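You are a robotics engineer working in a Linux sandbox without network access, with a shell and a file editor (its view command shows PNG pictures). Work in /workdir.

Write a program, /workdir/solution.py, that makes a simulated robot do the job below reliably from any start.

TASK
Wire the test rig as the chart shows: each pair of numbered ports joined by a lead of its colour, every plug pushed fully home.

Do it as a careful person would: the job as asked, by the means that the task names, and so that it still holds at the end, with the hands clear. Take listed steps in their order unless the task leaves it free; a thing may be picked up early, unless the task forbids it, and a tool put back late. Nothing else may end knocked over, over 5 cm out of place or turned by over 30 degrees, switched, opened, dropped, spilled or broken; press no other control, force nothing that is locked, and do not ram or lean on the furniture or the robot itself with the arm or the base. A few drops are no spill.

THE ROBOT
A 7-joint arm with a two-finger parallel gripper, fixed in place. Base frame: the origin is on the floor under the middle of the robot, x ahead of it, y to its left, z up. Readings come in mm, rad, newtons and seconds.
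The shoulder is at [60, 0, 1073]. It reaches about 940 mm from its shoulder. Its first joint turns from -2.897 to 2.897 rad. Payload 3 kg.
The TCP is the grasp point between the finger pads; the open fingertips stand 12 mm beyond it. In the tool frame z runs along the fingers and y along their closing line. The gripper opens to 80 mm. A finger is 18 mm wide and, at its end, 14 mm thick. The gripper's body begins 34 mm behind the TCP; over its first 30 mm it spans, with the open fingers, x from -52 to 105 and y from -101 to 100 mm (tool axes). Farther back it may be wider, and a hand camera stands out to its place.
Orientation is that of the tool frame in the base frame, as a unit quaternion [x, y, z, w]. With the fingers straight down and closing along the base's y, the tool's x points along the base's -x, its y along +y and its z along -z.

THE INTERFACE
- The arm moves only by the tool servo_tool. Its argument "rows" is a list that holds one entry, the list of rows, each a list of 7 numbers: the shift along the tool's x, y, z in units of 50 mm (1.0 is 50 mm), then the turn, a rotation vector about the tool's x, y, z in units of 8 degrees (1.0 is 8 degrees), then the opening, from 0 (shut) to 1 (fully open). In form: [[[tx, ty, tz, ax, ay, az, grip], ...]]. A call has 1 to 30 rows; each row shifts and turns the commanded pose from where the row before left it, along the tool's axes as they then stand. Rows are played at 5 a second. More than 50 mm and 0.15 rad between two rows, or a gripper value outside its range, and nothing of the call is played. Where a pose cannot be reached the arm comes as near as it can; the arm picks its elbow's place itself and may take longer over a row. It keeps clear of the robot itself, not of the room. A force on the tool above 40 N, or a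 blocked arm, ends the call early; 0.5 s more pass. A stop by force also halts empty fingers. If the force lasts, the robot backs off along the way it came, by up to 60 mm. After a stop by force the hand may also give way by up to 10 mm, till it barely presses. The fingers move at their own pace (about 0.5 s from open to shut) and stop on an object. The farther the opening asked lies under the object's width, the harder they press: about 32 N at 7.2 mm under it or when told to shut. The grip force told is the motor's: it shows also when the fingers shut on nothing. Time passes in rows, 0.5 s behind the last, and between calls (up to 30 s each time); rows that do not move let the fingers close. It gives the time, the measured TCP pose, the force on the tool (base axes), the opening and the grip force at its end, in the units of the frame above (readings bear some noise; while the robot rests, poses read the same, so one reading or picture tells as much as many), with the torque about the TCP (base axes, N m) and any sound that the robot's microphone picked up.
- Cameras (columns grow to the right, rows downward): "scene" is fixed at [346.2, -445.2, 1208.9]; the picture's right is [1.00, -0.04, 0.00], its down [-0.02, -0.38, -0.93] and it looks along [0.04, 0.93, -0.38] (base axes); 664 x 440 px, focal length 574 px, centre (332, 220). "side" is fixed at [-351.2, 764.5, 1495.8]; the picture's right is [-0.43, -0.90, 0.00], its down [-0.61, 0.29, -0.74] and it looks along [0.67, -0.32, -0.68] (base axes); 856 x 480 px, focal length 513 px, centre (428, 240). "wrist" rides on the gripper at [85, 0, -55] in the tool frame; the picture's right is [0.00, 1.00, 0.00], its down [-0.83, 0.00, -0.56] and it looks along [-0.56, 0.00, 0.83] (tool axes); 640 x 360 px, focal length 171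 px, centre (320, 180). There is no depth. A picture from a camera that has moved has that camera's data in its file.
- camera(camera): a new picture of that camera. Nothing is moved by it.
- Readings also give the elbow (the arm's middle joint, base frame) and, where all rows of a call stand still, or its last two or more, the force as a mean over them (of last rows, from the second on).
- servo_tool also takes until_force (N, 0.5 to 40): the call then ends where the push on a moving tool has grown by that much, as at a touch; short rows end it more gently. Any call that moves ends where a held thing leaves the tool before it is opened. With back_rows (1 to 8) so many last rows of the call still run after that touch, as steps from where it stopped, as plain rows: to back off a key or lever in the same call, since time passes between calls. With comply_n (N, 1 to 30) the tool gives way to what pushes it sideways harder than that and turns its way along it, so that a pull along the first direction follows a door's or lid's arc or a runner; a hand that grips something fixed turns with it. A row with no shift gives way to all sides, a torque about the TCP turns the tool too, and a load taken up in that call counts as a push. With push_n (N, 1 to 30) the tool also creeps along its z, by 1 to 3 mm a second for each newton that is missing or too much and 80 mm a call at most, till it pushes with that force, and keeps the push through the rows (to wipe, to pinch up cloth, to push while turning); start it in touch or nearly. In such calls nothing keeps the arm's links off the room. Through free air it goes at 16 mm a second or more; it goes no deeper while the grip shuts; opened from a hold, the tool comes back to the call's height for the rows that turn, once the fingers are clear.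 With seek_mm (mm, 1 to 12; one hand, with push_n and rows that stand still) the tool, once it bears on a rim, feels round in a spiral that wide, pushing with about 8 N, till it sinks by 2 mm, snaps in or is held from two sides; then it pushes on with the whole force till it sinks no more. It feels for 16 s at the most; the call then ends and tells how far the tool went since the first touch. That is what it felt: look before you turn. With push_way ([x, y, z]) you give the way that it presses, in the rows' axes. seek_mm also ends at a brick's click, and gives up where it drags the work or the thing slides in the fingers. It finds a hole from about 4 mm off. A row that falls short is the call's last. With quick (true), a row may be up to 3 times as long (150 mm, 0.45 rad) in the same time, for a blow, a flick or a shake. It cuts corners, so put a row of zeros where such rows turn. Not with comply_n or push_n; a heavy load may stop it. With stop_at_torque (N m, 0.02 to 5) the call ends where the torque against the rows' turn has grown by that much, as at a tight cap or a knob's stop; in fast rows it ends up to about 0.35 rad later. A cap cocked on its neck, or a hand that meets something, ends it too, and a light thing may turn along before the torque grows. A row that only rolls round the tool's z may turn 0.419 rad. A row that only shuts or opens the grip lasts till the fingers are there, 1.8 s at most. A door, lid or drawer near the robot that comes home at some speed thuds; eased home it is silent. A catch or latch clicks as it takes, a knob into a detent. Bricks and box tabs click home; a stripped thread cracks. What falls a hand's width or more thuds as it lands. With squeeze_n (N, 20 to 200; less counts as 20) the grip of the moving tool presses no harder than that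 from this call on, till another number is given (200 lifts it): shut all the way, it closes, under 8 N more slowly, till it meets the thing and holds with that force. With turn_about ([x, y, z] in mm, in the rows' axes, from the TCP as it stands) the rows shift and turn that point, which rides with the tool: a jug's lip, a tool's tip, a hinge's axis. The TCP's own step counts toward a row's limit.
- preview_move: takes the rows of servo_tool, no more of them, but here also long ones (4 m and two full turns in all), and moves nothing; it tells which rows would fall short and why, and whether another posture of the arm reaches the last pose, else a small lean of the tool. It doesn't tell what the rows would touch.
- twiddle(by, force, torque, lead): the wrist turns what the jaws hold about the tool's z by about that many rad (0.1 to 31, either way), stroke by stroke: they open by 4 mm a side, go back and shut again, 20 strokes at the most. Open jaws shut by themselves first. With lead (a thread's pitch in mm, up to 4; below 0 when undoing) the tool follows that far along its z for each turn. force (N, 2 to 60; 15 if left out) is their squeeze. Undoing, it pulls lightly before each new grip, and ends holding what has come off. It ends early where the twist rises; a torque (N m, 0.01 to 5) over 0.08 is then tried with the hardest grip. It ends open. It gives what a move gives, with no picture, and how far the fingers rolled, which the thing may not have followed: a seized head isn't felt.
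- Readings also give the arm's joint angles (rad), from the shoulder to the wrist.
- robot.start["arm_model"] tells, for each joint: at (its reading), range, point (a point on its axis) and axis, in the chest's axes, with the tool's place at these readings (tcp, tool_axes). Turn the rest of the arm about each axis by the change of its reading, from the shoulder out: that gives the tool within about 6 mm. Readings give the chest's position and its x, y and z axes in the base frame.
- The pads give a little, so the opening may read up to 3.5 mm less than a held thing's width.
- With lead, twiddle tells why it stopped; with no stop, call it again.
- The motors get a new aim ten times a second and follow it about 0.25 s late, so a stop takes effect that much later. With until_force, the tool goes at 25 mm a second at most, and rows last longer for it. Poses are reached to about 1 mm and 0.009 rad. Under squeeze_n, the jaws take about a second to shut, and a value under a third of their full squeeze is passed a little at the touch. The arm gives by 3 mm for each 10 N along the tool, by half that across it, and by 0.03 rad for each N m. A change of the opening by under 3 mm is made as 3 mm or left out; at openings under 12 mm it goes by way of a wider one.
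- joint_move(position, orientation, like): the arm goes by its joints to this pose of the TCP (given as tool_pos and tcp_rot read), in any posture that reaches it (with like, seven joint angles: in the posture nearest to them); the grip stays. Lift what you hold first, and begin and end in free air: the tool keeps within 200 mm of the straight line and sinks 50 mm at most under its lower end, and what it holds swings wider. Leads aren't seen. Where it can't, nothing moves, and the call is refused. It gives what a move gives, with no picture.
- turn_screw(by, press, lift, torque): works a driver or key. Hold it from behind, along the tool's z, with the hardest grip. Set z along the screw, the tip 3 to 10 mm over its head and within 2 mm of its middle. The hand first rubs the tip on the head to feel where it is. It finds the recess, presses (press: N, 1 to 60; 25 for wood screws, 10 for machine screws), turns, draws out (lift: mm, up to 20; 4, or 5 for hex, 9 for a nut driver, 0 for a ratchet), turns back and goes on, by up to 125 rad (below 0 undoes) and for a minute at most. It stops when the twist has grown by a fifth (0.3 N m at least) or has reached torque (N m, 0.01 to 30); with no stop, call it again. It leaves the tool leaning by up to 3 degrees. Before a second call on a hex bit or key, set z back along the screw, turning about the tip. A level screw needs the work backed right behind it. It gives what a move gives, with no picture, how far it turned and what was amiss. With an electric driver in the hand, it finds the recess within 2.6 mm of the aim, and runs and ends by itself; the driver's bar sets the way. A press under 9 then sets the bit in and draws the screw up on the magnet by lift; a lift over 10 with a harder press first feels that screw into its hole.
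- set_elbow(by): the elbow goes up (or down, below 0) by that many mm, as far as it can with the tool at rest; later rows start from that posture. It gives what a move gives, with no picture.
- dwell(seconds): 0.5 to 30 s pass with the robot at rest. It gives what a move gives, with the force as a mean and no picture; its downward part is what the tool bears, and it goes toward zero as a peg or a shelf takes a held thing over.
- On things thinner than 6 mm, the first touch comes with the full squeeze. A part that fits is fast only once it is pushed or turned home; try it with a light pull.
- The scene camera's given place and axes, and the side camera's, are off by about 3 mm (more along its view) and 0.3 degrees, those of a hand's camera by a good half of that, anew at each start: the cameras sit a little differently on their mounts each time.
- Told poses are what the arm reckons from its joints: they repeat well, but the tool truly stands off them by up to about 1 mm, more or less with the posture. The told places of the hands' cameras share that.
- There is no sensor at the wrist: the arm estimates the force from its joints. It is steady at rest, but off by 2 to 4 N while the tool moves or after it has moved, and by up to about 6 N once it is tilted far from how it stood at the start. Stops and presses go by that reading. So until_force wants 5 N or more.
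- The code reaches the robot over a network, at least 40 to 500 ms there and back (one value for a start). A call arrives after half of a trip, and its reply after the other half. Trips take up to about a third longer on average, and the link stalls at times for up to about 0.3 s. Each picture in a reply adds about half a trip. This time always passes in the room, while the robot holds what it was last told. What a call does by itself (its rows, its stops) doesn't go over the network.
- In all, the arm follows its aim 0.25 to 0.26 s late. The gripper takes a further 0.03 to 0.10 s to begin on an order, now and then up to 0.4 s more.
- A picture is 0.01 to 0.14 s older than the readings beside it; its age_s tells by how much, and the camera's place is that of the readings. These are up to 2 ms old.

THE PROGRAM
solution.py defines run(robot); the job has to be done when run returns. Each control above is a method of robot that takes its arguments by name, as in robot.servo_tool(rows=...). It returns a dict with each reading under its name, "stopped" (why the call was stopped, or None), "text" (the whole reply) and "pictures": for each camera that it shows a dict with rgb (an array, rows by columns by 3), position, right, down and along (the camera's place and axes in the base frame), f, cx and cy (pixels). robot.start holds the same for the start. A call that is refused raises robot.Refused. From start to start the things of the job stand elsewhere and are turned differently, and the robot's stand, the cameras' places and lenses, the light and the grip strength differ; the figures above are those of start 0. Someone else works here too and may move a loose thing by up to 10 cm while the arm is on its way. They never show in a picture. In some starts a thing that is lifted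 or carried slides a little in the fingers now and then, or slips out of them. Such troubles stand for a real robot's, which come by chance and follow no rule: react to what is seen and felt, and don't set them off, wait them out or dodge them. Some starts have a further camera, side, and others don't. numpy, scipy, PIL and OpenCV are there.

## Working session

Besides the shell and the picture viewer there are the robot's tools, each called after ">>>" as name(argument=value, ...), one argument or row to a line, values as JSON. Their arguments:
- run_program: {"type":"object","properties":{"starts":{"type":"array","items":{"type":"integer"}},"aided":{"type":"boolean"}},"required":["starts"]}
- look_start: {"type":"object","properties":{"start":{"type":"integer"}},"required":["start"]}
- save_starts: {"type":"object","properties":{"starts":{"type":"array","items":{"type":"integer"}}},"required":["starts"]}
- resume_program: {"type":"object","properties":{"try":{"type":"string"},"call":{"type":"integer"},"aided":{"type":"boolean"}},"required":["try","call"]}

Start 0 reads:
t: 0.0
tool_pos: [126.6, 376.9, 1090.6]
tcp_rot: [0.0, 1.0, -0.001, 0.0]
force: [0.0, 0.0, 0.0]
ft_torque: [0.0, 0.0, 0.0]
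opening: 80.1
grasp_force: 0.0
joint angles: [1.381, -0.527, 0.012, 2.539, 0.007, 1.129, 1.389]
elbow: [41.9, -86.2, 1388.0]
chest position: [-0.1, 0.1, 1073.0]
chest axes: [[1.0, 0.0, 0.0], [0.0, 1.0, 0.0], [0.0, 0.0, 1.0]]
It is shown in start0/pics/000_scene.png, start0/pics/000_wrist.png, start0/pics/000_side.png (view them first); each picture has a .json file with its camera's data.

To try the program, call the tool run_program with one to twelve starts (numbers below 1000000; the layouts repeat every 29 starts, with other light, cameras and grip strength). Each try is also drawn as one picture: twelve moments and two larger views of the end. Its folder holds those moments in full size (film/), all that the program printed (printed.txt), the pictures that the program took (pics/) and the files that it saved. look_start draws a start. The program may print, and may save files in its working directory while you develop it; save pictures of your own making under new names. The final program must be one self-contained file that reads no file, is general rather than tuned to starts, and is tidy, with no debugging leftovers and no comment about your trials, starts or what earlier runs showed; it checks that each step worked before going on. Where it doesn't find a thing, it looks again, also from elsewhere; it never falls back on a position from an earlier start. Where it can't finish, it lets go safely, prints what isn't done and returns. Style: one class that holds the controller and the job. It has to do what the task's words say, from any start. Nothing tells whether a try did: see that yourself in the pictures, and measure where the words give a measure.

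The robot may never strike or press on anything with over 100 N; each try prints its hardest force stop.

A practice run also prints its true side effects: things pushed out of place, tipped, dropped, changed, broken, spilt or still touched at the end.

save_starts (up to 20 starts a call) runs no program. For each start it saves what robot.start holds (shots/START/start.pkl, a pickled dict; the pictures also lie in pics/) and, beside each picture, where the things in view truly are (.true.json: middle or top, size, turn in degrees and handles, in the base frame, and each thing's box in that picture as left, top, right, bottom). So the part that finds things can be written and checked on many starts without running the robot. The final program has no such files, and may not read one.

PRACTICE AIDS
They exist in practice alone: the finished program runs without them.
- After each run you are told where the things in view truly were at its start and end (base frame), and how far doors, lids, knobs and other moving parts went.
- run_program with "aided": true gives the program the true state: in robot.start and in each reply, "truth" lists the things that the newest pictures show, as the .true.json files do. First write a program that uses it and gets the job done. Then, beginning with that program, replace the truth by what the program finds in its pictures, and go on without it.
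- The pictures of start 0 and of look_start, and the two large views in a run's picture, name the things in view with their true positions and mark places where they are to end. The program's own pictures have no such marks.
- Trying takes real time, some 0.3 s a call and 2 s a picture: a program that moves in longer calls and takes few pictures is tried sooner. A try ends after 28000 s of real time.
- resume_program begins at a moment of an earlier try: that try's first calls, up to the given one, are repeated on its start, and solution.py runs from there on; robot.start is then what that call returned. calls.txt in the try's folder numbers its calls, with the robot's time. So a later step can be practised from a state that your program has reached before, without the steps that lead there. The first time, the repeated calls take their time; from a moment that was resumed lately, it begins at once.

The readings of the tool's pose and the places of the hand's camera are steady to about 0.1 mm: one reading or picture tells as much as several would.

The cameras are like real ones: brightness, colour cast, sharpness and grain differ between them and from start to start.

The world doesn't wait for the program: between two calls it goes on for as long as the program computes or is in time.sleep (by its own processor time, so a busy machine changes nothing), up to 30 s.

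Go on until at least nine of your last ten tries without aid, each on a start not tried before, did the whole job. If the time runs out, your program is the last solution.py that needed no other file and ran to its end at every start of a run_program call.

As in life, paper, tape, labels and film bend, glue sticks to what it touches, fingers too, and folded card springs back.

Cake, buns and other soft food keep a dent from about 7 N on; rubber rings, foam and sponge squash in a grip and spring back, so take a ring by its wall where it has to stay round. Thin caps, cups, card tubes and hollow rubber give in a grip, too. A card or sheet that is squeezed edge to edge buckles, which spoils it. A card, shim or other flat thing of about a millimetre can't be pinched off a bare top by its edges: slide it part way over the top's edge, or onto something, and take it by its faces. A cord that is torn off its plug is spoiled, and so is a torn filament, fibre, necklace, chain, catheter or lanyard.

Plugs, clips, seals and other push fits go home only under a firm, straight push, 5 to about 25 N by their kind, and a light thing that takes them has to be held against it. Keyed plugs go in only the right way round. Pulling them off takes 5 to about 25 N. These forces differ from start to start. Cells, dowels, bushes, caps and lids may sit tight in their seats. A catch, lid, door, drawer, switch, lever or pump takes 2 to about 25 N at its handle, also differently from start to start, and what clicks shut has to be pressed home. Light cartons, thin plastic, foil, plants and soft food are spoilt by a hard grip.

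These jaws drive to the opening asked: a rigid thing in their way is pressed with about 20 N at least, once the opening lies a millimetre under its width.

```bash
cd /workdir; ls -laR . | head -50; cat start0/pics/*.json
```

```text
.:
total 16
drwxr-xr-x  4 agent agent 4096 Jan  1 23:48 .
drwxr-xr-x 22 root  root  4096 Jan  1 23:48 ..
drwxr-xr-x  2 agent agent 4096 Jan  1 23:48 pics
drwxr-xr-x  3 agent agent 4096 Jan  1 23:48 start0

./pics:
total 8
drwxr-xr-x 2 agent agent 4096 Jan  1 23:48 .
drwxr-xr-x 4 agent agent 4096 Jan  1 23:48 ..

./start0:
total 12
drwxr-xr-x 3 agent agent 4096 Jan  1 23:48 .
drwxr-xr-x 4 agent agent 4096 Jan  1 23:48 ..
drwxr-xr-x 2 agent agent 4096 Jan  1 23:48 pics

./start0/pics:
total 1408
drwxr-xr-x 2 agent agent   4096 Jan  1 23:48 .
drwxr-xr-x 3 agent agent   4096 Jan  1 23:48 ..
-rw-r--r-- 1 agent agent    196 Jan  1  1970 000_scene.json
-rw-r--r-- 1 agent agent 498045 Jan  1  1970 000_scene.png
-rw-r--r-- 1 agent agent    197 Jan  1  1970 000_side.json
-rw-r--r-- 1 agent agent 591574 Jan  1  1970 000_side.png
-rw-r--r-- 1 agent agent    194 Jan  1  1970 000_wrist.json
-rw-r--r-- 1 agent agent 325749 Jan  1  1970 000_wrist.png
{"position": [346.2, -445.2, 1208.9], "right": [0.9991, -0.0429, 0.0], "down": [-0.0161, -0.3762, -0.9264], "along": [0.0397, 0.9256, -0.3765], "f": 574.0, "cx": 332.0, "cy": 220.0, "age_s": 0.06}{"position": [-351.2, 764.5, 1495.8], "right": [-0.4279, -0.9038, 0.0], "down": [-0.6104, 0.289, -0.7374], "along": [0.6665, -0.3156, -0.6754], "f": 513.2, "cx": 428.0, "cy": 240.0, "age_s": 0.107}{"position": [40.1, 375.8, 1145.3], "right": [-0.0002, 1.0, -0.0017], "down": [0.8271, 0.0011, 0.5621], "along": [0.5621, -0.0012, -0.8271], "f": 170.8, "cx": 320.0, "cy": 180.0, "age_s": 0.044}
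```

View /workdir/start0/pics/000_scene.png

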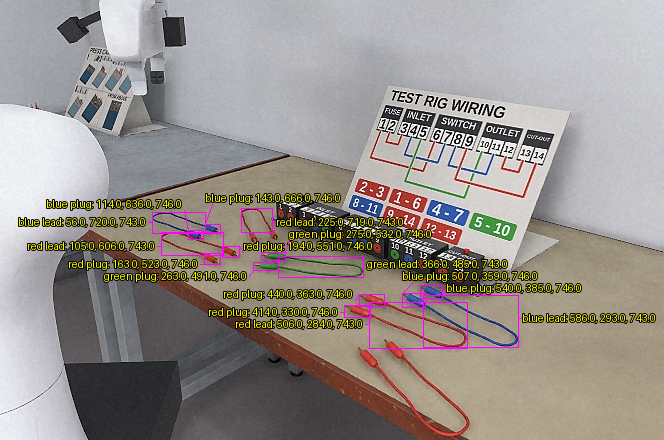

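View /workdir/start0/pics/000_wrist.png

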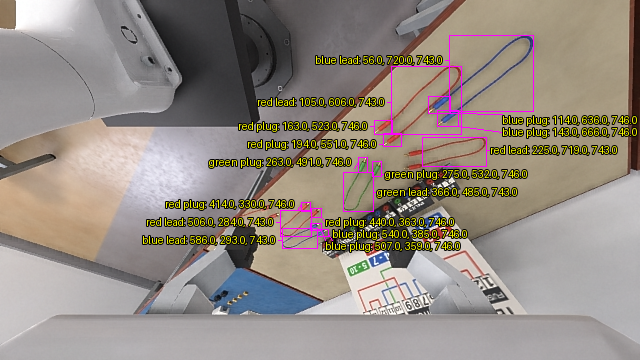

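View /workdir/start0/pics/000_side.png

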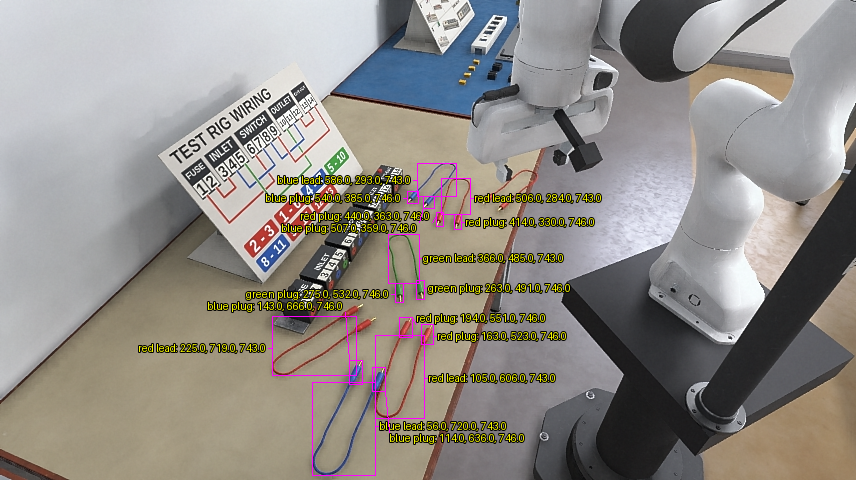

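>>> save_starts(
  starts=[0,1,2,3,4,5,6,7,8,9,10,11,12,13,14,15,16,17,18,19],
)

```text
shots/0: start.pkl, pics/000_scene.true.json, pics/000_wrist.true.json, pics/000_side.true.json
shots/1: start.pkl, pics/000_scene.true.json, pics/000_wrist.true.json, pics/000_side.true.json
shots/2: start.pkl, pics/000_scene.true.json, pics/000_wrist.true.json, pics/000_side.true.json
shots/3: start.pkl, pics/000_scene.true.json, pics/000_wrist.true.json, pics/000_side.true.json
shots/4: start.pkl, pics/000_scene.true.json, pics/000_wrist.true.json, pics/000_side.true.json
shots/5: start.pkl, pics/000_scene.true.json, pics/000_wrist.true.json, pics/000_side.true.json
shots/6: start.pkl, pics/000_scene.true.json, pics/000_wrist.true.json, pics/000_side.true.json
shots/7: start.pkl, pics/000_scene.true.json, pics/000_wrist.true.json, pics/000_side.true.json
shots/8: start.pkl, pics/000_scene.true.json, pics/000_wrist.true.json, pics/000_side.true.json
shots/9: start.pkl, pics/000_scene.true.json, pics/000_wrist.true.json, pics/000_side.true.json
shots/10: start.pkl, pics/000_scene.true.json, pics/000_wrist.true.json, pics/000_side.true.json
shots/11: start.pkl, pics/000_scene.true.json, pics/000_wrist.true.json, pics/000_side.true.json
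shots/12: start.pkl, pics/000_scene.true.json, pics/000_wrist.true.json, pics/000_side.true.json
shots/13: start.pkl, pics/000_scene.true.json, pics/000_wrist.true.json, pics/000_side.true.json
shots/14: start.pkl, pics/000_scene.true.json, pics/000_wrist.true.json, pics/000_side.true.json
shots/15: start.pkl, pics/000_scene.true.json, pics/000_wrist.true.json, pics/000_side.true.json
shots/16: start.pkl, pics/000_scene.true.json, pics/000_wrist.true.json, pics/000_side.true.json
shots/17: start.pkl, pics/000_scene.true.json, pics/000_wrist.true.json, pics/000_side.true.json
shots/18: start.pkl, pics/000_scene.true.json, pics/000_wrist.true.json, pics/000_side.true.json
shots/19: start.pkl, pics/000_scene.true.json, pics/000_wrist.true.json, pics/000_side.true.json
```

```bash
cd /workdir; ls -R shots | head -40; nproc; free -g; python3 -c "import cv2, scipy, numpy, sys; print(cv2.__version__, scipy.__version__, numpy.__version__, sys.version)"; pip list 2>/dev/null; fc-list | head
```

```text
shots:
0
1
10
11
12
13
14
15
16
17
18
19
2
3
4
5
6
7
8
9

shots/0:
pics
start.pkl

shots/0/pics:
000_scene.json
000_scene.png
000_scene.true.json
000_side.json
000_side.png
000_side.true.json
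000_wrist.json
000_wrist.png
000_wrist.true.json

shots/1:
pics
start.pkl
2
               total        used        free      shared  buff/cache   available
Mem:               3           0           3           0           0           3
Swap:              0           0           0
4.12.0 1.16.1 2.3.5 3.13.15 (main, Aug  5 2026, 12:25:43) [GCC 15.3.0]bash: fc-list: command not found
```

View /workdir/shots/0/pics/000_scene.png

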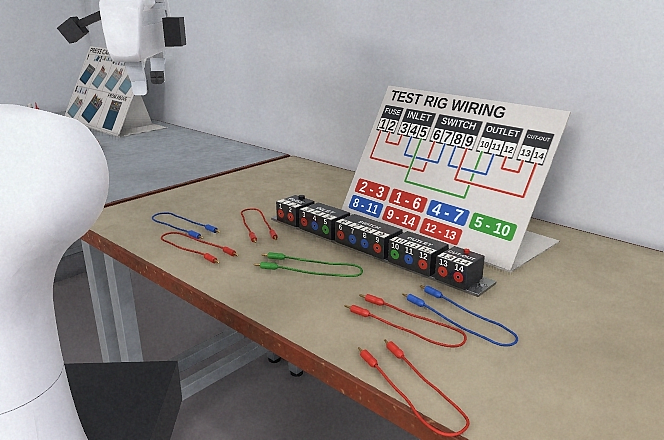

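```bash
cd /workdir; mkdir -p v; python3 -c "
from PIL import Image
for g in range(5):
    ims=[Image.open(f'shots/{i}/pics/000_scene.png') for i in range(g*4,g*4+4)]
    print([i.size for i in ims])
    W=max(i.size[0] for i in ims);H=max(i.size[1] for i in ims)
    M=Image.new('RGB',(2*W,2*H))
    for k,i in enumerate(ims): M.paste(i,((k%2)*W,(k//2)*H))
    M.save(f'v/m{g}.png')
"
```

```text
[(664, 440), (664, 440), (664, 440), (664, 440)]
[(664, 440), (664, 440), (664, 440), (664, 440)]
[(664, 440), (664, 440), (664, 440), (664, 440)]
[(664, 440), (664, 440), (664, 440), (664, 440)]
[(664, 440), (664, 440), (664, 440), (664, 440)]
```

View /workdir/v/m0.png

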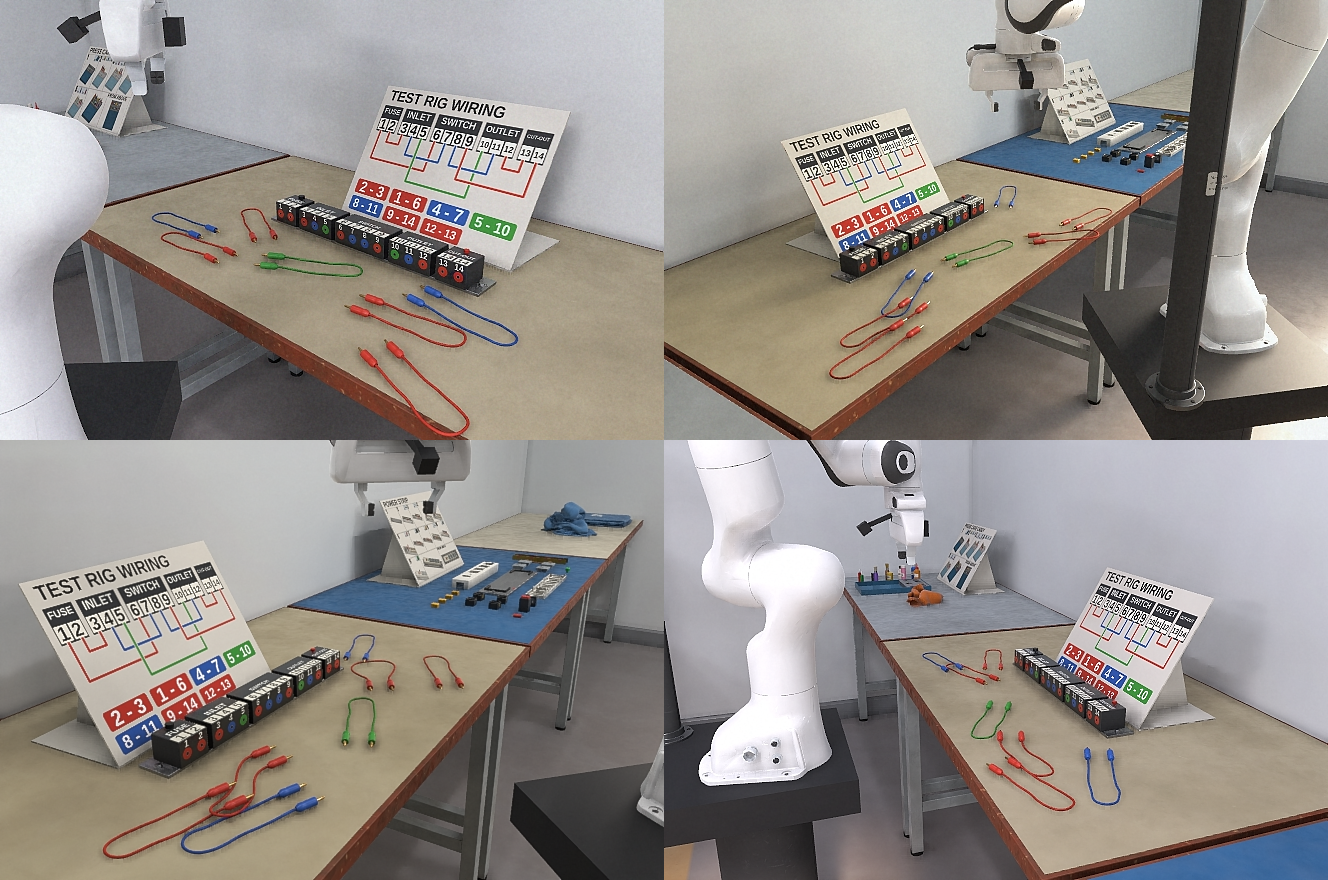

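View /workdir/v/m1.png

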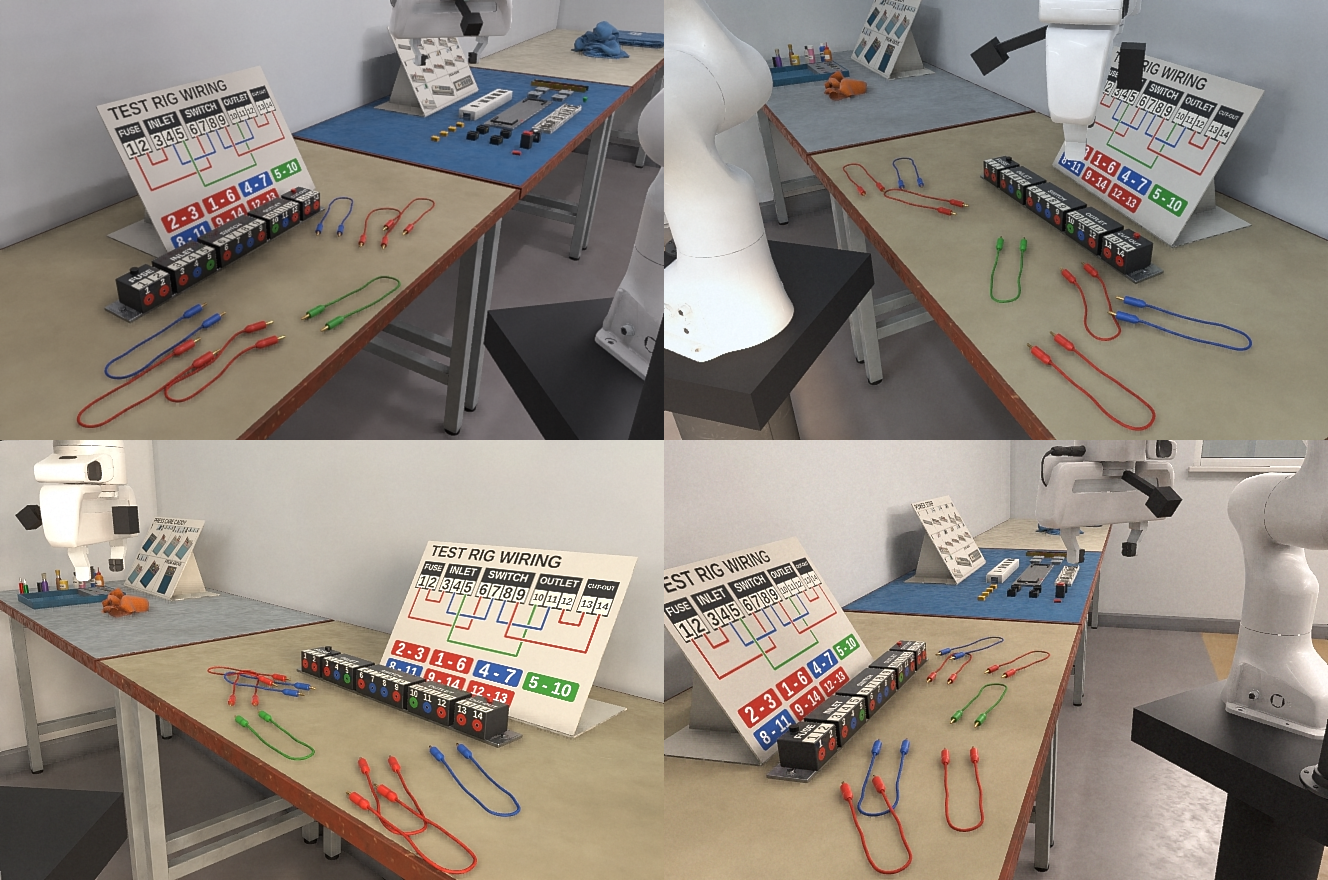

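View /workdir/v/m2.png

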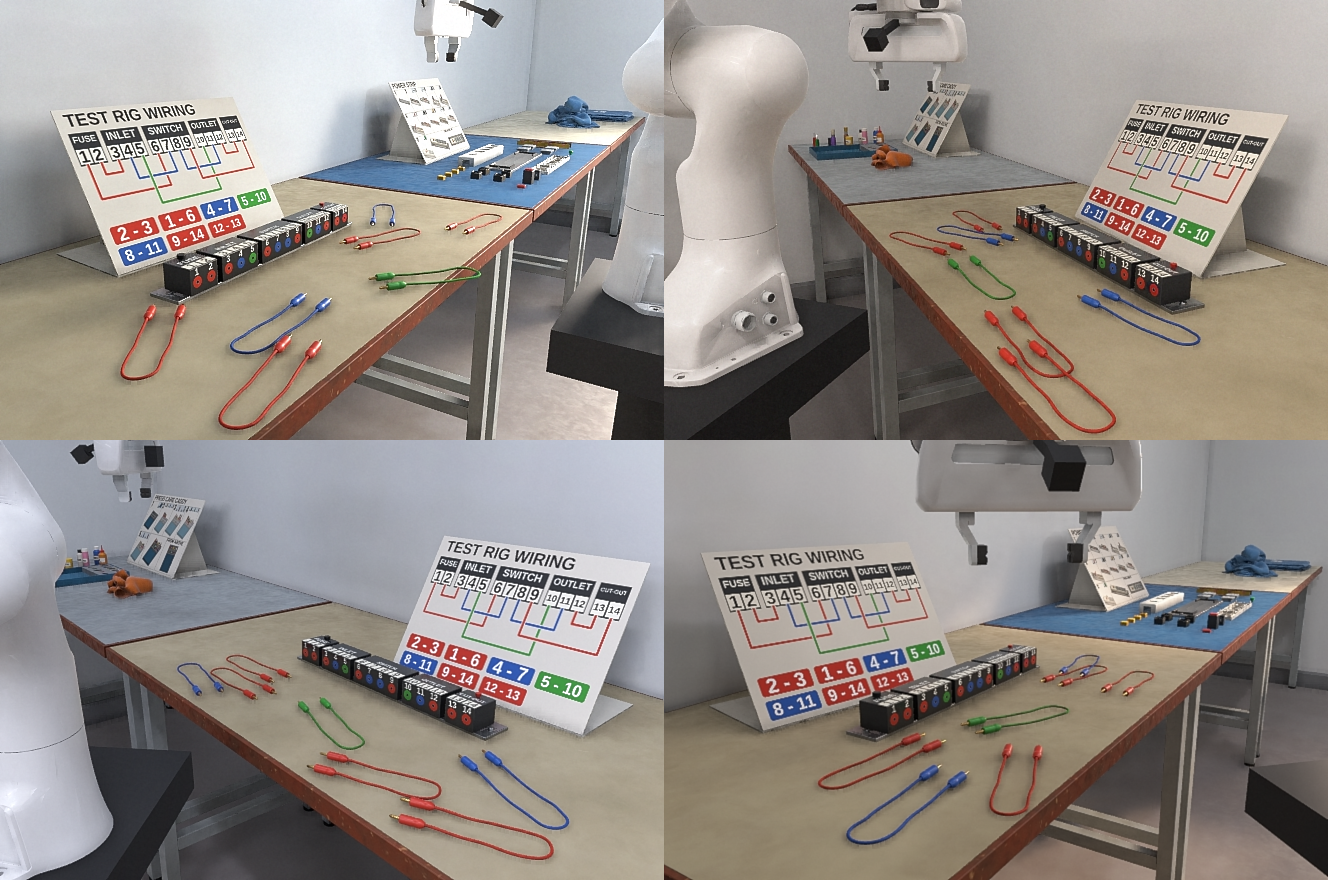

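View /workdir/v/m3.png

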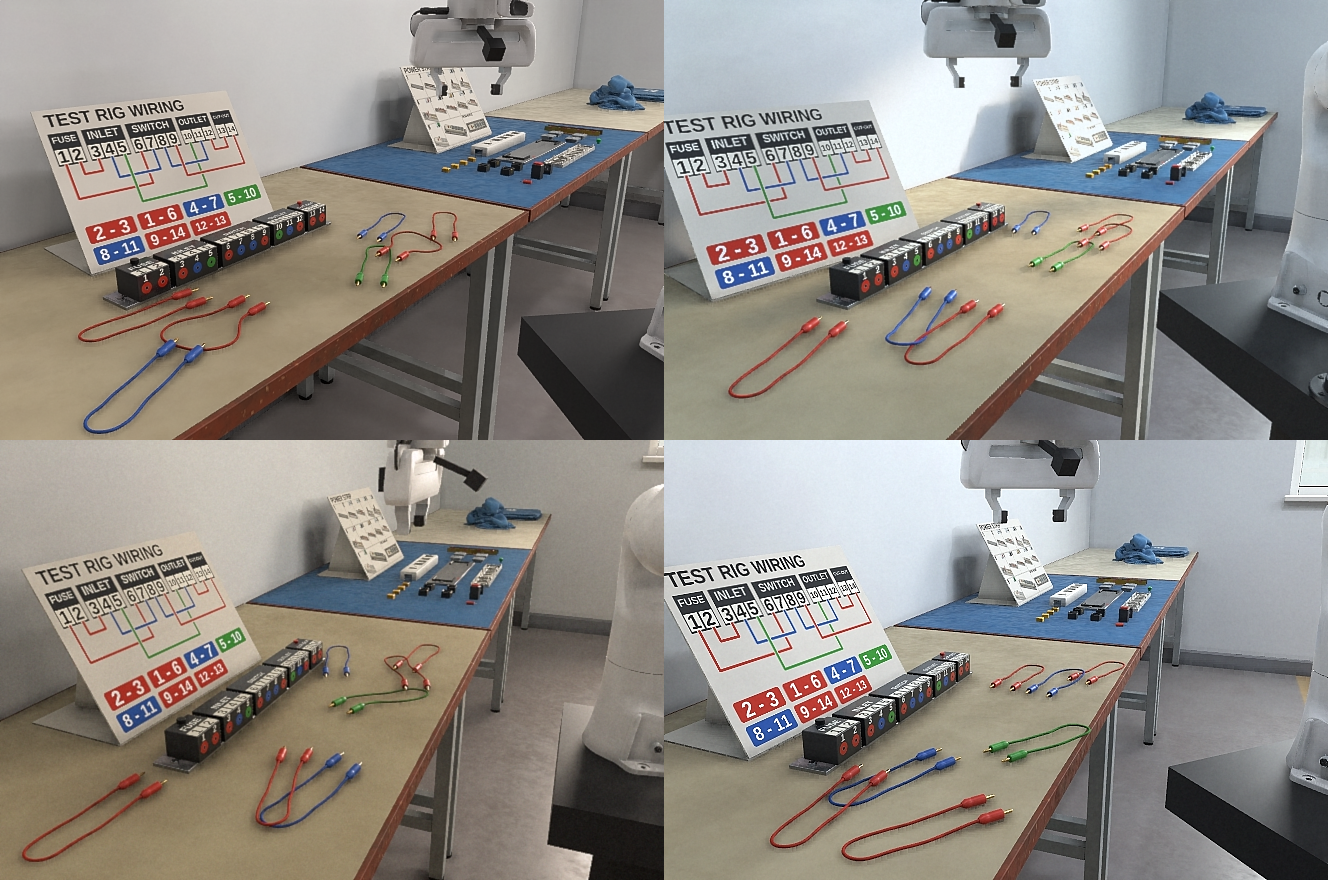

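View /workdir/v/m4.png

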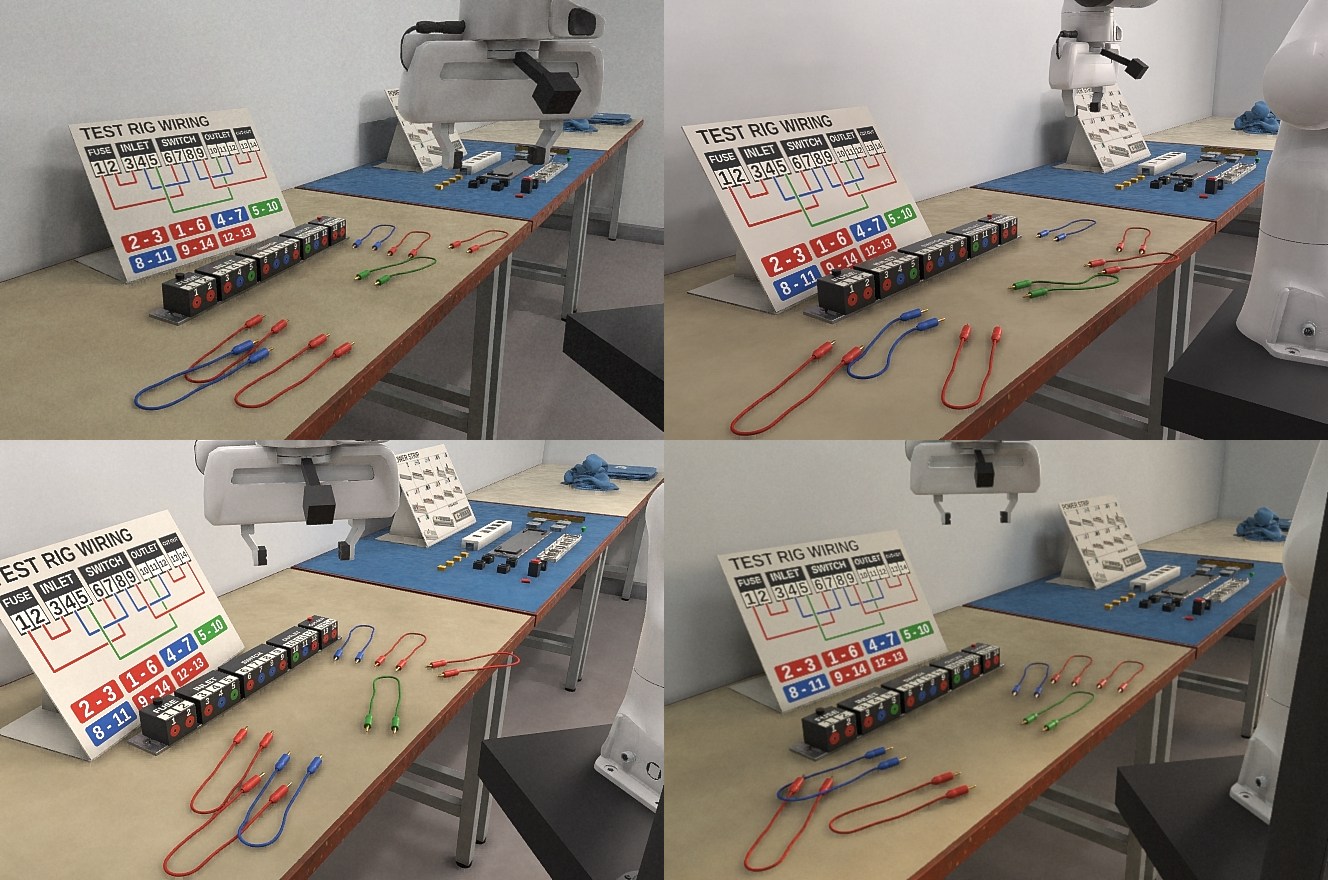

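```bash
cd /workdir; python3 -c "
import pickle,json,glob,numpy as np
for i in range(20):
    d=pickle.load(open(f'shots/{i}/start.pkl','rb'))
    T={}
    for f in glob.glob(f'shots/{i}/pics/*.true.json'):
        for t in json.load(open(f))['things']:
            T[(t['name'],tuple(t.get('centre',t.get('top',[]))))]=t
    names=sorted(set(k[0] for k in T))
    pl=np.array([k[1] for k in T if 'plug' in k[0]])
    print(i,d['tool_pos'],d['tcp_rot'],d['chest position'],list(d['pictures']),[round(p['f']) for p in d['pictures'].values()],len(pl),pl.min(0),pl.max(0))
    print('   ',names,d['joint angles'])
"; cat shots/1/pics/000_wrist.true.json
```

```text
0 [126.6, 376.9, 1090.6] [0.0, 1.0, -0.001, 0.0] [-0.1, 0.1, 1073.0] ['scene', 'wrist', 'side'] [574, 171, 513] 10 [114. 330. 746.] [540. 666. 746.]
    ['blue lead', 'blue plug', 'green lead', 'green plug', 'red lead', 'red plug'] [1.381, -0.527, 0.012, 2.539, 0.007, 1.129, 1.389]
1 [368.0, 315.8, 1093.1] [-0.001, 1.0, 0.0, 0.0] [0.0, 0.1, 1072.8] ['scene', 'wrist', 'side'] [604, 171, 533] 10 [ 77. 252. 746.] [691. 593. 746.]
    ['blue lead', 'blue plug', 'green lead', 'green plug', 'red lead', 'red plug'] [0.796, -0.337, 0.002, 2.374, 0.0, 1.107, 0.796]
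2 [351.9, 333.8, 1107.0] [0.0, 1.0, 0.0, 0.0] [-0.0, 0.1, 1073.0] ['scene', 'wrist', 'side'] [604, 171, 659] 10 [178. 272. 746.] [710. 548. 746.]
    ['blue lead', 'blue plug', 'green lead', 'green plug', 'red lead', 'red plug'] [0.845, -0.342, 0.007, 2.34, 0.003, 1.143, 0.85]
3 [355.0, 330.4, 1051.7] [0.0, 1.0, 0.0, 0.0] [0.0, 0.1, 1073.0] ['scene', 'wrist', 'side'] [604, 171, 638] 10 [ 449. -194.  746.] [612. 388. 746.]
    ['blue lead', 'blue plug', 'green lead', 'green plug', 'red lead', 'red plug'] [0.836, -0.291, 0.005, 2.44, 0.002, 0.993, 0.841]
4 [423.3, 218.3, 1081.9] [0.0, 1.0, 0.0, 0.0] [0.1, 0.0, 1073.0] ['scene', 'wrist', 'side'] [603, 171, 627] 10 [137. 322. 746.] [477. 664. 746.]
    ['blue lead', 'blue plug', 'green lead', 'green plug', 'red lead', 'red plug'] [0.534, -0.384, 0.007, 2.445, 0.003, 1.08, 0.539]
5 [537.5, -23.3, 1076.8] [0.0, 1.0, 0.0, 0.0] [0.0, -0.0, 1073.1] ['scene', 'wrist', 'side'] [574, 171, 445] 10 [ 39. 131. 746.] [609. 511. 746.]
    ['blue lead', 'blue plug', 'green lead', 'green plug', 'red lead', 'red plug'] [-0.023, -0.209, -0.026, 2.292, -0.007, 1.061, -0.044]
6 [88.4, 367.9, 1003.0] [-0.001, 1.0, 0.0, 0.0] [-0.1, 0.1, 1073.1] ['scene', 'wrist', 'side'] [602, 171, 659] 10 [213. 318. 746.] [598. 644. 746.]
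    ['blue lead', 'blue plug', 'green lead', 'green plug', 'red lead', 'red plug'] [1.312, -0.468, 0.187, 2.726, 0.108, 0.88, 1.408]
7 [75.3, 388.1, 1040.5] [-0.001, 1.0, 0.001, 0.0] [0.1, 0.0, 1073.1] ['scene', 'wrist', 'side'] [578, 171, 659] 10 [164. 349. 746.] [598. 647. 746.]
    ['blue lead', 'blue plug', 'green lead', 'green plug', 'red lead', 'red plug'] [1.25, -0.471, 0.272, 2.616, 0.147, 0.986, 1.412]
8 [474.4, -114.9, 1095.5] [0.001, 1.0, 0.001, -0.001] [0.2, -0.1, 1073.0] ['scene', 'wrist', 'side'] [591, 171, 414] 10 [ 398. -120.  746.] [610. 448. 746.]
    ['blue lead', 'blue plug', 'green lead', 'green plug', 'red lead', 'red plug'] [-0.25, -0.375, -0.019, 2.402, -0.007, 1.117, -0.264]
9 [368.2, -99.0, 1053.6] [0.001, 1.0, 0.0, 0.0] [-0.1, 0.1, 1073.1] ['scene', 'wrist', 'side'] [581, 171, 659] 10 [ 193. -448.  746.] [ 558. -124.  746.]
    ['blue lead', 'blue plug', 'green lead', 'green plug', 'red lead', 'red plug'] [-0.106, -0.719, -0.195, 2.761, -0.145, 1.093, -0.187]
10 [-10.4, 514.3, 1101.3] [-0.001, 1.0, 0.001, 0.0] [-0.1, -0.0, 1073.0] ['scene', 'wrist', 'side'] [590, 171, 659] 10 [103. 176. 746.] [615. 546. 746.]
    ['blue lead', 'blue plug', 'green lead', 'green plug', 'red lead', 'red plug'] [0.368, -0.361, 1.223, 2.101, 0.367, 1.19, 1.428]
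11 [56.9, 548.7, 1035.1] [0.0, 1.0, 0.0, 0.0] [0.0, -0.0, 1073.1] ['scene', 'wrist', 'side'] [604, 171, 643] 10 [207. 267. 746.] [663. 625. 746.]
    ['blue lead', 'blue plug', 'green lead', 'green plug', 'red lead', 'red plug'] [1.564, 0.04, 0.012, 2.115, 0.0, 0.986, 1.576]
12 [387.6, 238.9, 1048.1] [0.0, 1.0, 0.001, 0.0] [-0.1, -0.1, 1073.0] ['scene', 'wrist', 'side'] [604, 171, 659] 10 [117. 339. 746.] [527. 719. 746.]
    ['blue lead', 'blue plug', 'green lead', 'green plug', 'red lead', 'red plug'] [0.614, -0.407, 0.016, 2.557, 0.009, 0.991, 0.625]
13 [337.0, 447.4, 1059.6] [0.0, 1.0, 0.0, 0.0] [-0.1, -0.2, 1072.9] ['scene', 'wrist', 'side'] [604, 171, 659] 10 [155. 210. 746.] [525. 572. 746.]
    ['blue lead', 'blue plug', 'green lead', 'green plug', 'red lead', 'red plug'] [1.016, -0.052, 0.002, 2.162, 0.0, 1.031, 1.016]
14 [418.8, 16.8, 1064.8] [0.0, 1.0, 0.0, -0.001] [0.1, -0.1, 1073.0] ['scene', 'wrist', 'side'] [604, 171, 487] 10 [ 408. -111.  746.] [613. 238. 746.]
    ['blue lead', 'blue plug', 'green lead', 'green plug', 'red lead', 'red plug'] [0.035, -0.583, 0.012, 2.649, 0.007, 1.077, 0.04]
15 [338.2, 347.7, 1080.2] [0.0, 1.0, 0.0, 0.0] [0.1, 0.1, 1073.0] ['scene', 'wrist', 'side'] [604, 171, 659] 10 [135. 217. 746.] [588. 509. 746.]
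    ['blue lead', 'blue plug', 'green lead', 'green plug', 'red lead', 'red plug'] [0.892, -0.314, 0.003, 2.384, 0.002, 1.072, 0.895]
16 [-40.8, 465.6, 1033.0] [-0.001, 1.0, 0.0, 0.001] [-0.0, 0.0, 1073.0] ['scene', 'wrist', 'side'] [604, 171, 423] 10 [126. 352. 746.] [558. 706. 746.]
    ['blue lead', 'blue plug', 'green lead', 'green plug', 'red lead', 'red plug'] [0.833, -0.278, 0.92, 2.356, 0.265, 0.972, 1.581]
17 [443.9, -129.6, 1014.9] [0.0, 1.0, 0.0, 0.0] [0.2, 0.1, 1072.8] ['scene', 'wrist', 'side'] [604, 171, 659] 10 [ 359. -201.  746.] [566. 259. 746.]
    ['blue lead', 'blue plug', 'green lead', 'green plug', 'red lead', 'red plug'] [-0.061, -0.372, -0.264, 2.604, -0.122, 0.901, -0.232]
18 [90.9, 491.1, 1065.9] [0.0, 1.0, -0.001, 0.0] [0.0, -0.1, 1072.8] ['scene', 'wrist', 'side'] [602, 171, 587] 10 [151. 261. 746.] [490. 567. 746.]
    ['blue lead', 'blue plug', 'green lead', 'green plug', 'red lead', 'red plug'] [1.248, -0.162, 0.25, 2.264, 0.047, 1.037, 1.473]
19 [382.1, 389.5, 1083.0] [0.0, 1.0, 0.0, 0.0] [0.0, -0.1, 1072.9] ['scene', 'wrist', 'side'] [604, 171, 510] 10 [133. 183. 746.] [506. 561. 746.]
    ['blue lead', 'blue plug', 'green lead', 'green plug', 'red lead', 'red plug'] [0.859, -0.133, 0.019, 2.192, 0.003, 1.084, 0.876]
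{"time_s": 0.0, "things": [{"name": "red lead", "centre": [21.0, 650.0, 743.0], "corners": [[92.0, 608.0, 746.0], [-17.0, 709.0, 742.0], [-36.0, 690.0, 742.0], [62.0, 579.0, 746.0]], "top_z": 746.0}, {"name": "red plug", "centre": [77.0, 564.0, 746.0], "size": [12.0, 12.0, 46.0], "yaw": 91.0, "tilt": 90, "foot_top_z": [740.0, 752.0]}, {"name": "red plug", "centre": [107.0, 593.0, 746.0], "size": [12.0, 12.0, 46.0], "yaw": 103.0, "tilt": 90, "foot_top_z": [740.0, 752.0]}, {"name": "red lead", "centre": [449.0, 154.0, 743.0], "corners": [[462.0, 235.0, 746.0], [420.0, 231.0, 746.0], [437.0, 91.0, 741.0], [472.0, 95.0, 742.0]], "top_z": 746.0, "box": [228, 131, 288, 153]}, {"name": "red plug", "centre": [418.0, 252.0, 746.0], "size": [12.0, 12.0, 46.0], "yaw": 26.0, "tilt": 90, "foot_top_z": [740.0, 752.0], "box": [284, 128, 303, 134]}, {"name": "red plug", "centre": [460.0, 256.0, 746.0], "size": [12.0, 12.0, 46.0], "yaw": 21.0, "tilt": 90, "foot_top_z": [740.0, 752.0], "box": [287, 145, 306, 150]}, {"name": "blue lead", "centre": [207.0, 584.0, 743.0], "corners": [[290.0, 570.0, 746.0], [153.0, 622.0, 742.0], [143.0, 593.0, 742.0], [270.0, 533.0, 746.0]], "top_z": 746.0, "box": [435, 0, 497, 65]}, {"name": "blue plug", "centre": [289.0, 523.0, 746.0], "size": [12.0, 12.0, 46.0], "yaw": 169.0, "tilt": 90, "foot_top_z": [740.0, 752.0], "box": [416, 52, 436, 78]}, {"name": "blue plug", "centre": [309.0, 560.0, 746.0], "size": [12.0, 12.0, 46.0], "yaw": 153.0, "tilt": 90, "foot_top_z": [740.0, 752.0], "box": [431, 65, 451, 89]}, {"name": "green lead", "centre": [405.0, 374.0, 743.0], "corners": [[383.0, 453.0, 746.0], [346.0, 432.0, 746.0], [427.0, 309.0, 742.0], [452.0, 330.0, 742.0]], "top_z": 746.0, "box": [317, 98, 380, 145]}, {"name": "green plug", "centre": [336.0, 451.0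, 746.0], "size": [12.0, 12.0, 46.0], "yaw": 157.0, "tilt": 90, "foot_top_z": [740.0, 752.0], "box": [373, 86, 394, 100]}, {"name": "green plug", "centre": [372.0, 472.0, 746.0], "size": [12.0, 12.0, 46.0], "yaw": 105.0, "tilt": 90, "foot_top_z": [740.0, 752.0], "box": [379, 105, 400, 117]}, {"name": "blue lead", "centre": [781.0, 254.0, 743.0], "corners": [[848.0, 250.0, 742.0], [711.0, 298.0, 746.0], [699.0, 258.0, 746.0], [841.0, 222.0, 742.0]], "top_z": 746.0, "box": [294, 215, 315, 242]}, {"name": "blue plug", "centre": [678.0, 264.0, 746.0], "size": [12.0, 12.0, 46.0], "yaw": -168.0, "tilt": 90, "foot_top_z": [740.0, 752.0], "box": [301, 205, 307, 215]}, {"name": "blue plug", "centre": [691.0, 304.0, 746.0], "size": [12.0, 12.0, 46.0], "yaw": 177.0, "tilt": 90, "foot_top_z": [740.0, 752.0], "box": [314, 208, 319, 218]}, {"name": "red lead", "centre": [107.0, 635.0, 743.0], "corners": [[74.0, 697.0, 742.0], [54.0, 680.0, 742.0], [145.0, 558.0, 746.0], [171.0, 590.0, 746.0]], "top_z": 746.0}]}
```

```bash
cd /workdir; python3 -c "
from PIL import Image
a=Image.open('shots/6/pics/000_scene.png').crop((280,190,540,320)).resize((1300,650),Image.LANCZOS)
b=Image.open('shots/4/pics/000_scene.png').crop((90,260,350,390)).resize((1300,650),Image.LANCZOS)
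M=Image.new('RGB',(1300,1300));M.paste(a,(0,0));M.paste(b,(0,650));M.save('v/a.png')
"
```

```text
(no output)
```

View /workdir/v/a.png

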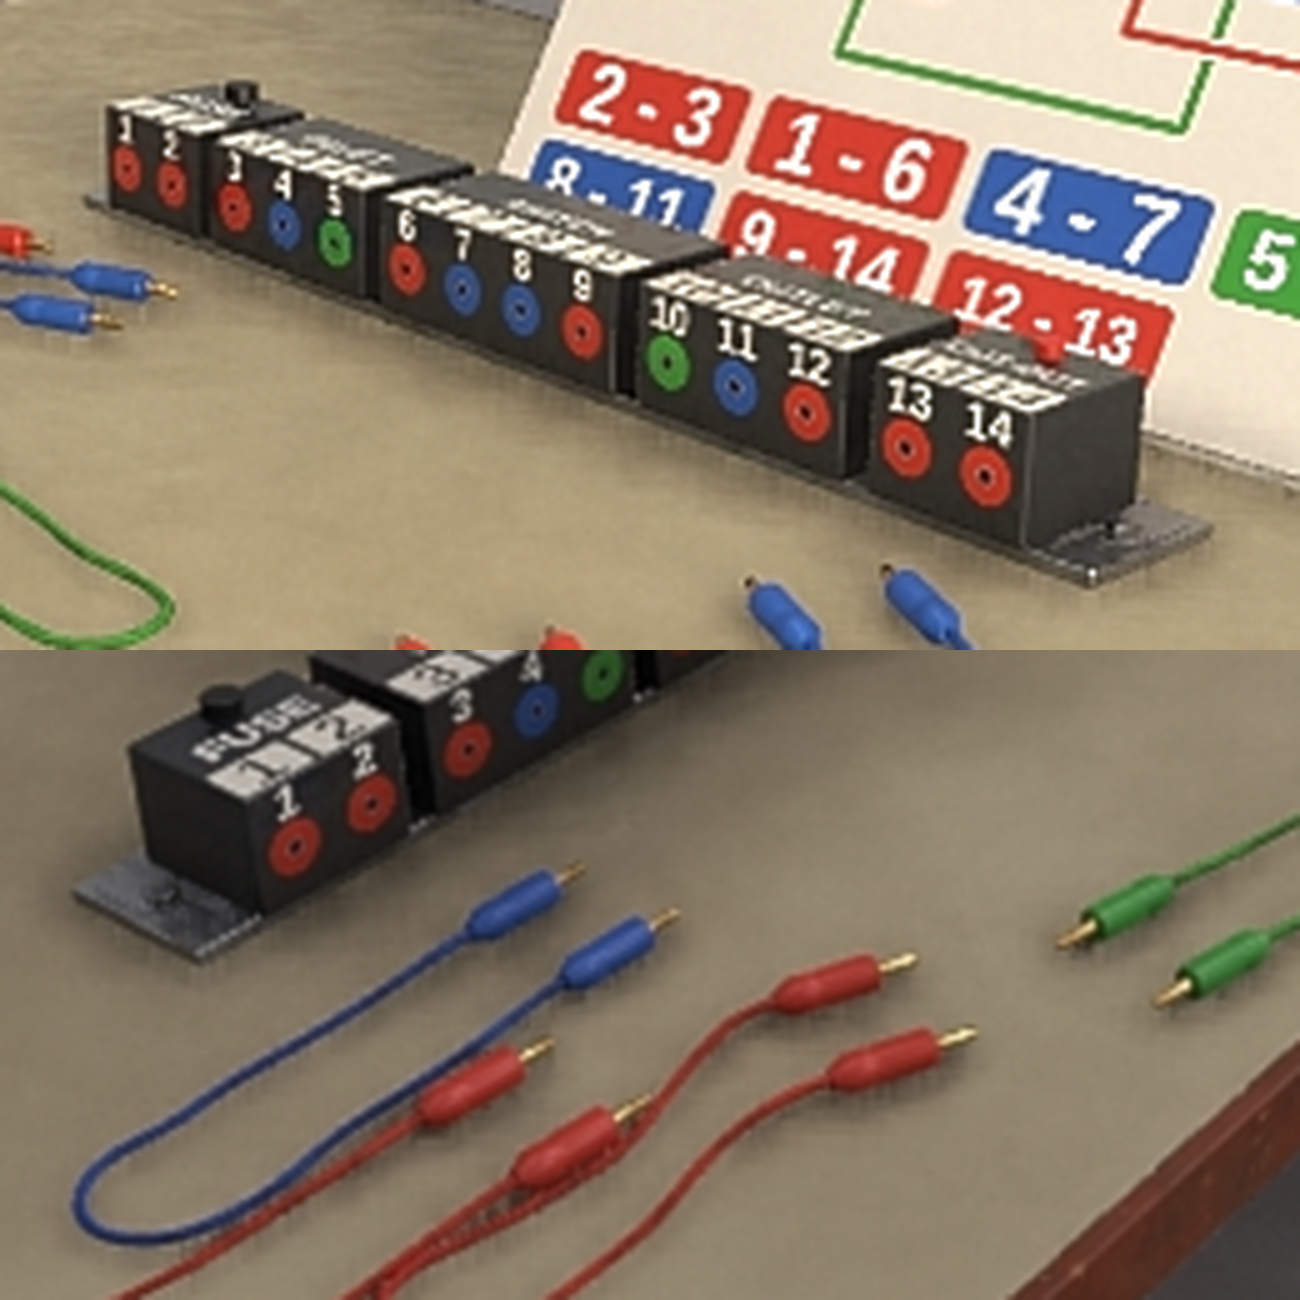

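```bash
cd /workdir; cat > dev.py <<'E'
import pickle,json,glob,numpy as np,cv2
from PIL import Image
def load(s): return pickle.load(open(f'/workdir/shots/{s}/start.pkl','rb'))
def pic(path):
    j=json.load(open(path.replace('.png','.json')))
    p={k:(np.array(v) if isinstance(v,list) else v) for k,v in j.items()}
    p['rgb']=np.array(Image.open(path).convert('RGB')); return p
def ray(p,u,v):
    d=p['along']+p['right']*(u-p['cx'])/p['f']+p['down']*(v-p['cy'])/p['f']; return d/np.linalg.norm(d)
def onz(p,u,v,z):
    d=ray(p,u,v); return p['position']+d*(z-p['position'][2])/d[2]
def proj(p,X):
    d=np.asarray(X,float)-p['position']; z=d@p['along']
    return np.stack([p['cx']+p['f']*(d@p['right'])/z,p['cy']+p['f']*(d@p['down'])/z],-1)
def tri(obs):
    A=np.zeros((3,3));b=np.zeros(3)
    for p,u,v in obs:
        d=ray(p,u,v);M=np.eye(3)-np.outer(d,d);A+=M;b+=M@p['position']
    return np.linalg.solve(A,b)
def montage(ims,cols,path,scale=1):
    ims=[Image.fromarray(i) if isinstance(i,np.ndarray) else (Image.open(i) if isinstance(i,str) else i) for i in ims]
    ims=[i.resize((int(i.size[0]*scale),int(i.size[1]*scale)),Image.LANCZOS) for i in ims] if scale!=1 else ims
    W=max(i.size[0] for i in ims);H=max(i.size[1] for i in ims)
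    M=Image.new('RGB',(cols*W,((len(ims)+cols-1)//cols)*H))
    for k,i in enumerate(ims): M.paste(i,((k%cols)*W,(k//cols)*H))
    M.save(path)
E
python3 -c "
from dev import *
d=load(0);p=d['pictures']['scene']
for z in (755,760,765):
  a=onz(p,281.5,215,z);b=onz(p,458,277,z);print(a,b,np.linalg.norm(a-b))
"
```

```text
[286.99128956 703.81085079 755.        ] [595.59689721 406.24814042 755.        ] 428.69684822128585
[287.64351153 691.15375836 760.        ] [592.84963022 396.86889234 760.        ] 423.97447712389334
[288.2957335  678.49666593 765.        ] [590.10236323 387.48964427 765.        ] 419.2521060265009
```

```bash
cd /workdir; cat > base.py <<'E'
import numpy as np, time
from scipy.spatial.transform import Rotation as Rot
def frame(yaw,pitch=0.0):
    R=Rot.from_euler('z',yaw).as_matrix()@np.diag([-1.,1,-1])
    return R@Rot.from_euler('y',pitch).as_matrix()
class B:
    def __init__(s,robot):
        s.r=robot; s.take(robot.start); s.grip=s.last['opening']/80
        s.grip=min(1,s.grip)
    def take(s,o):
        s.last=o; s.p=np.array(o['tool_pos'],float); s.R=Rot.from_quat(o['tcp_rot']).as_matrix(); return o
    def rows(s,p,R,grip,step=40,turn=0.14):
        rv=Rot.from_matrix(s.R.T@R).as_rotvec(); d=np.array(p,float)-s.p
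        n=int(max(1,np.ceil(np.linalg.norm(d)/step),np.ceil(np.linalg.norm(rv)/turn)))
        out=[];Rc=s.R.copy();dR=Rot.from_rotvec(rv/n).as_matrix()
        for i in range(n):
            out.append([*(Rc.T@d/n/50),*(np.degrees(rv/n)/8),grip]);Rc=Rc@dR
        return [[float(x) for x in r] for r in out]
    def go(s,p,R=None,grip=None,step=40,**k):
        if R is None:R=s.R
        if grip is not None:s.grip=grip
        rows=s.rows(p,R,s.grip,step)
        for i in range(0,len(rows),30):
            o=s.take(s.r.servo_tool(rows=[rows[i:i+30]],**k))
            if o['stopped']:break
        print('go',np.round(p,1),'->',o['tool_pos'],'rot err',np.round(np.degrees(Rot.from_matrix(s.R.T@R).as_rotvec()),2),o['t'],o['force'],o['opening'],o['stopped'],o['joint angles'],list(o.get('pictures',{})))
        return o
    def cam(s,c='wrist'):
        o=s.r.camera(camera=c); return o['pictures'][c]
E
cat base.py > solution.py; cat >> solution.py <<'E'
def run(robot):
    b=B(robot)
    a=np.array([287.6,691.2,760]);e=np.array([592.8,396.9,760]);u=(e-a)/np.linalg.norm(e-a);n=np.array([-u[1],u[0],0]);yaw=np.arctan2(n[1],n[0])
    c=(a+e)/2;Z=np.array([0,0,1.])
    o=b.go(c-n*200+Z*250,frame(yaw));print(o['text']);o=robot.camera(camera='wrist');print(o['text'],o.keys())
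    b.go(c-n*200+Z*200,frame(yaw,np.radians(-30)));b.cam()
    b.go(c-n*200+Z*200,frame(yaw,np.radians(30)));b.cam()
    for t in (-150,0,150):
        b.go(c-n*60+Z*90+u*t,frame(yaw));b.cam()
    for t in (190,100,0,-100,-190):
        b.go(c-n*50+Z*25+u*t,frame(yaw));b.cam()
    b.go(b.p,grip=0.15);b.cam();b.cam('scene');b.cam('side')
    b.go(b.p,grip=0.0);b.cam()
    b.go(b.p+Z*200,grip=1.0)
E
```

```text
(no output)
```

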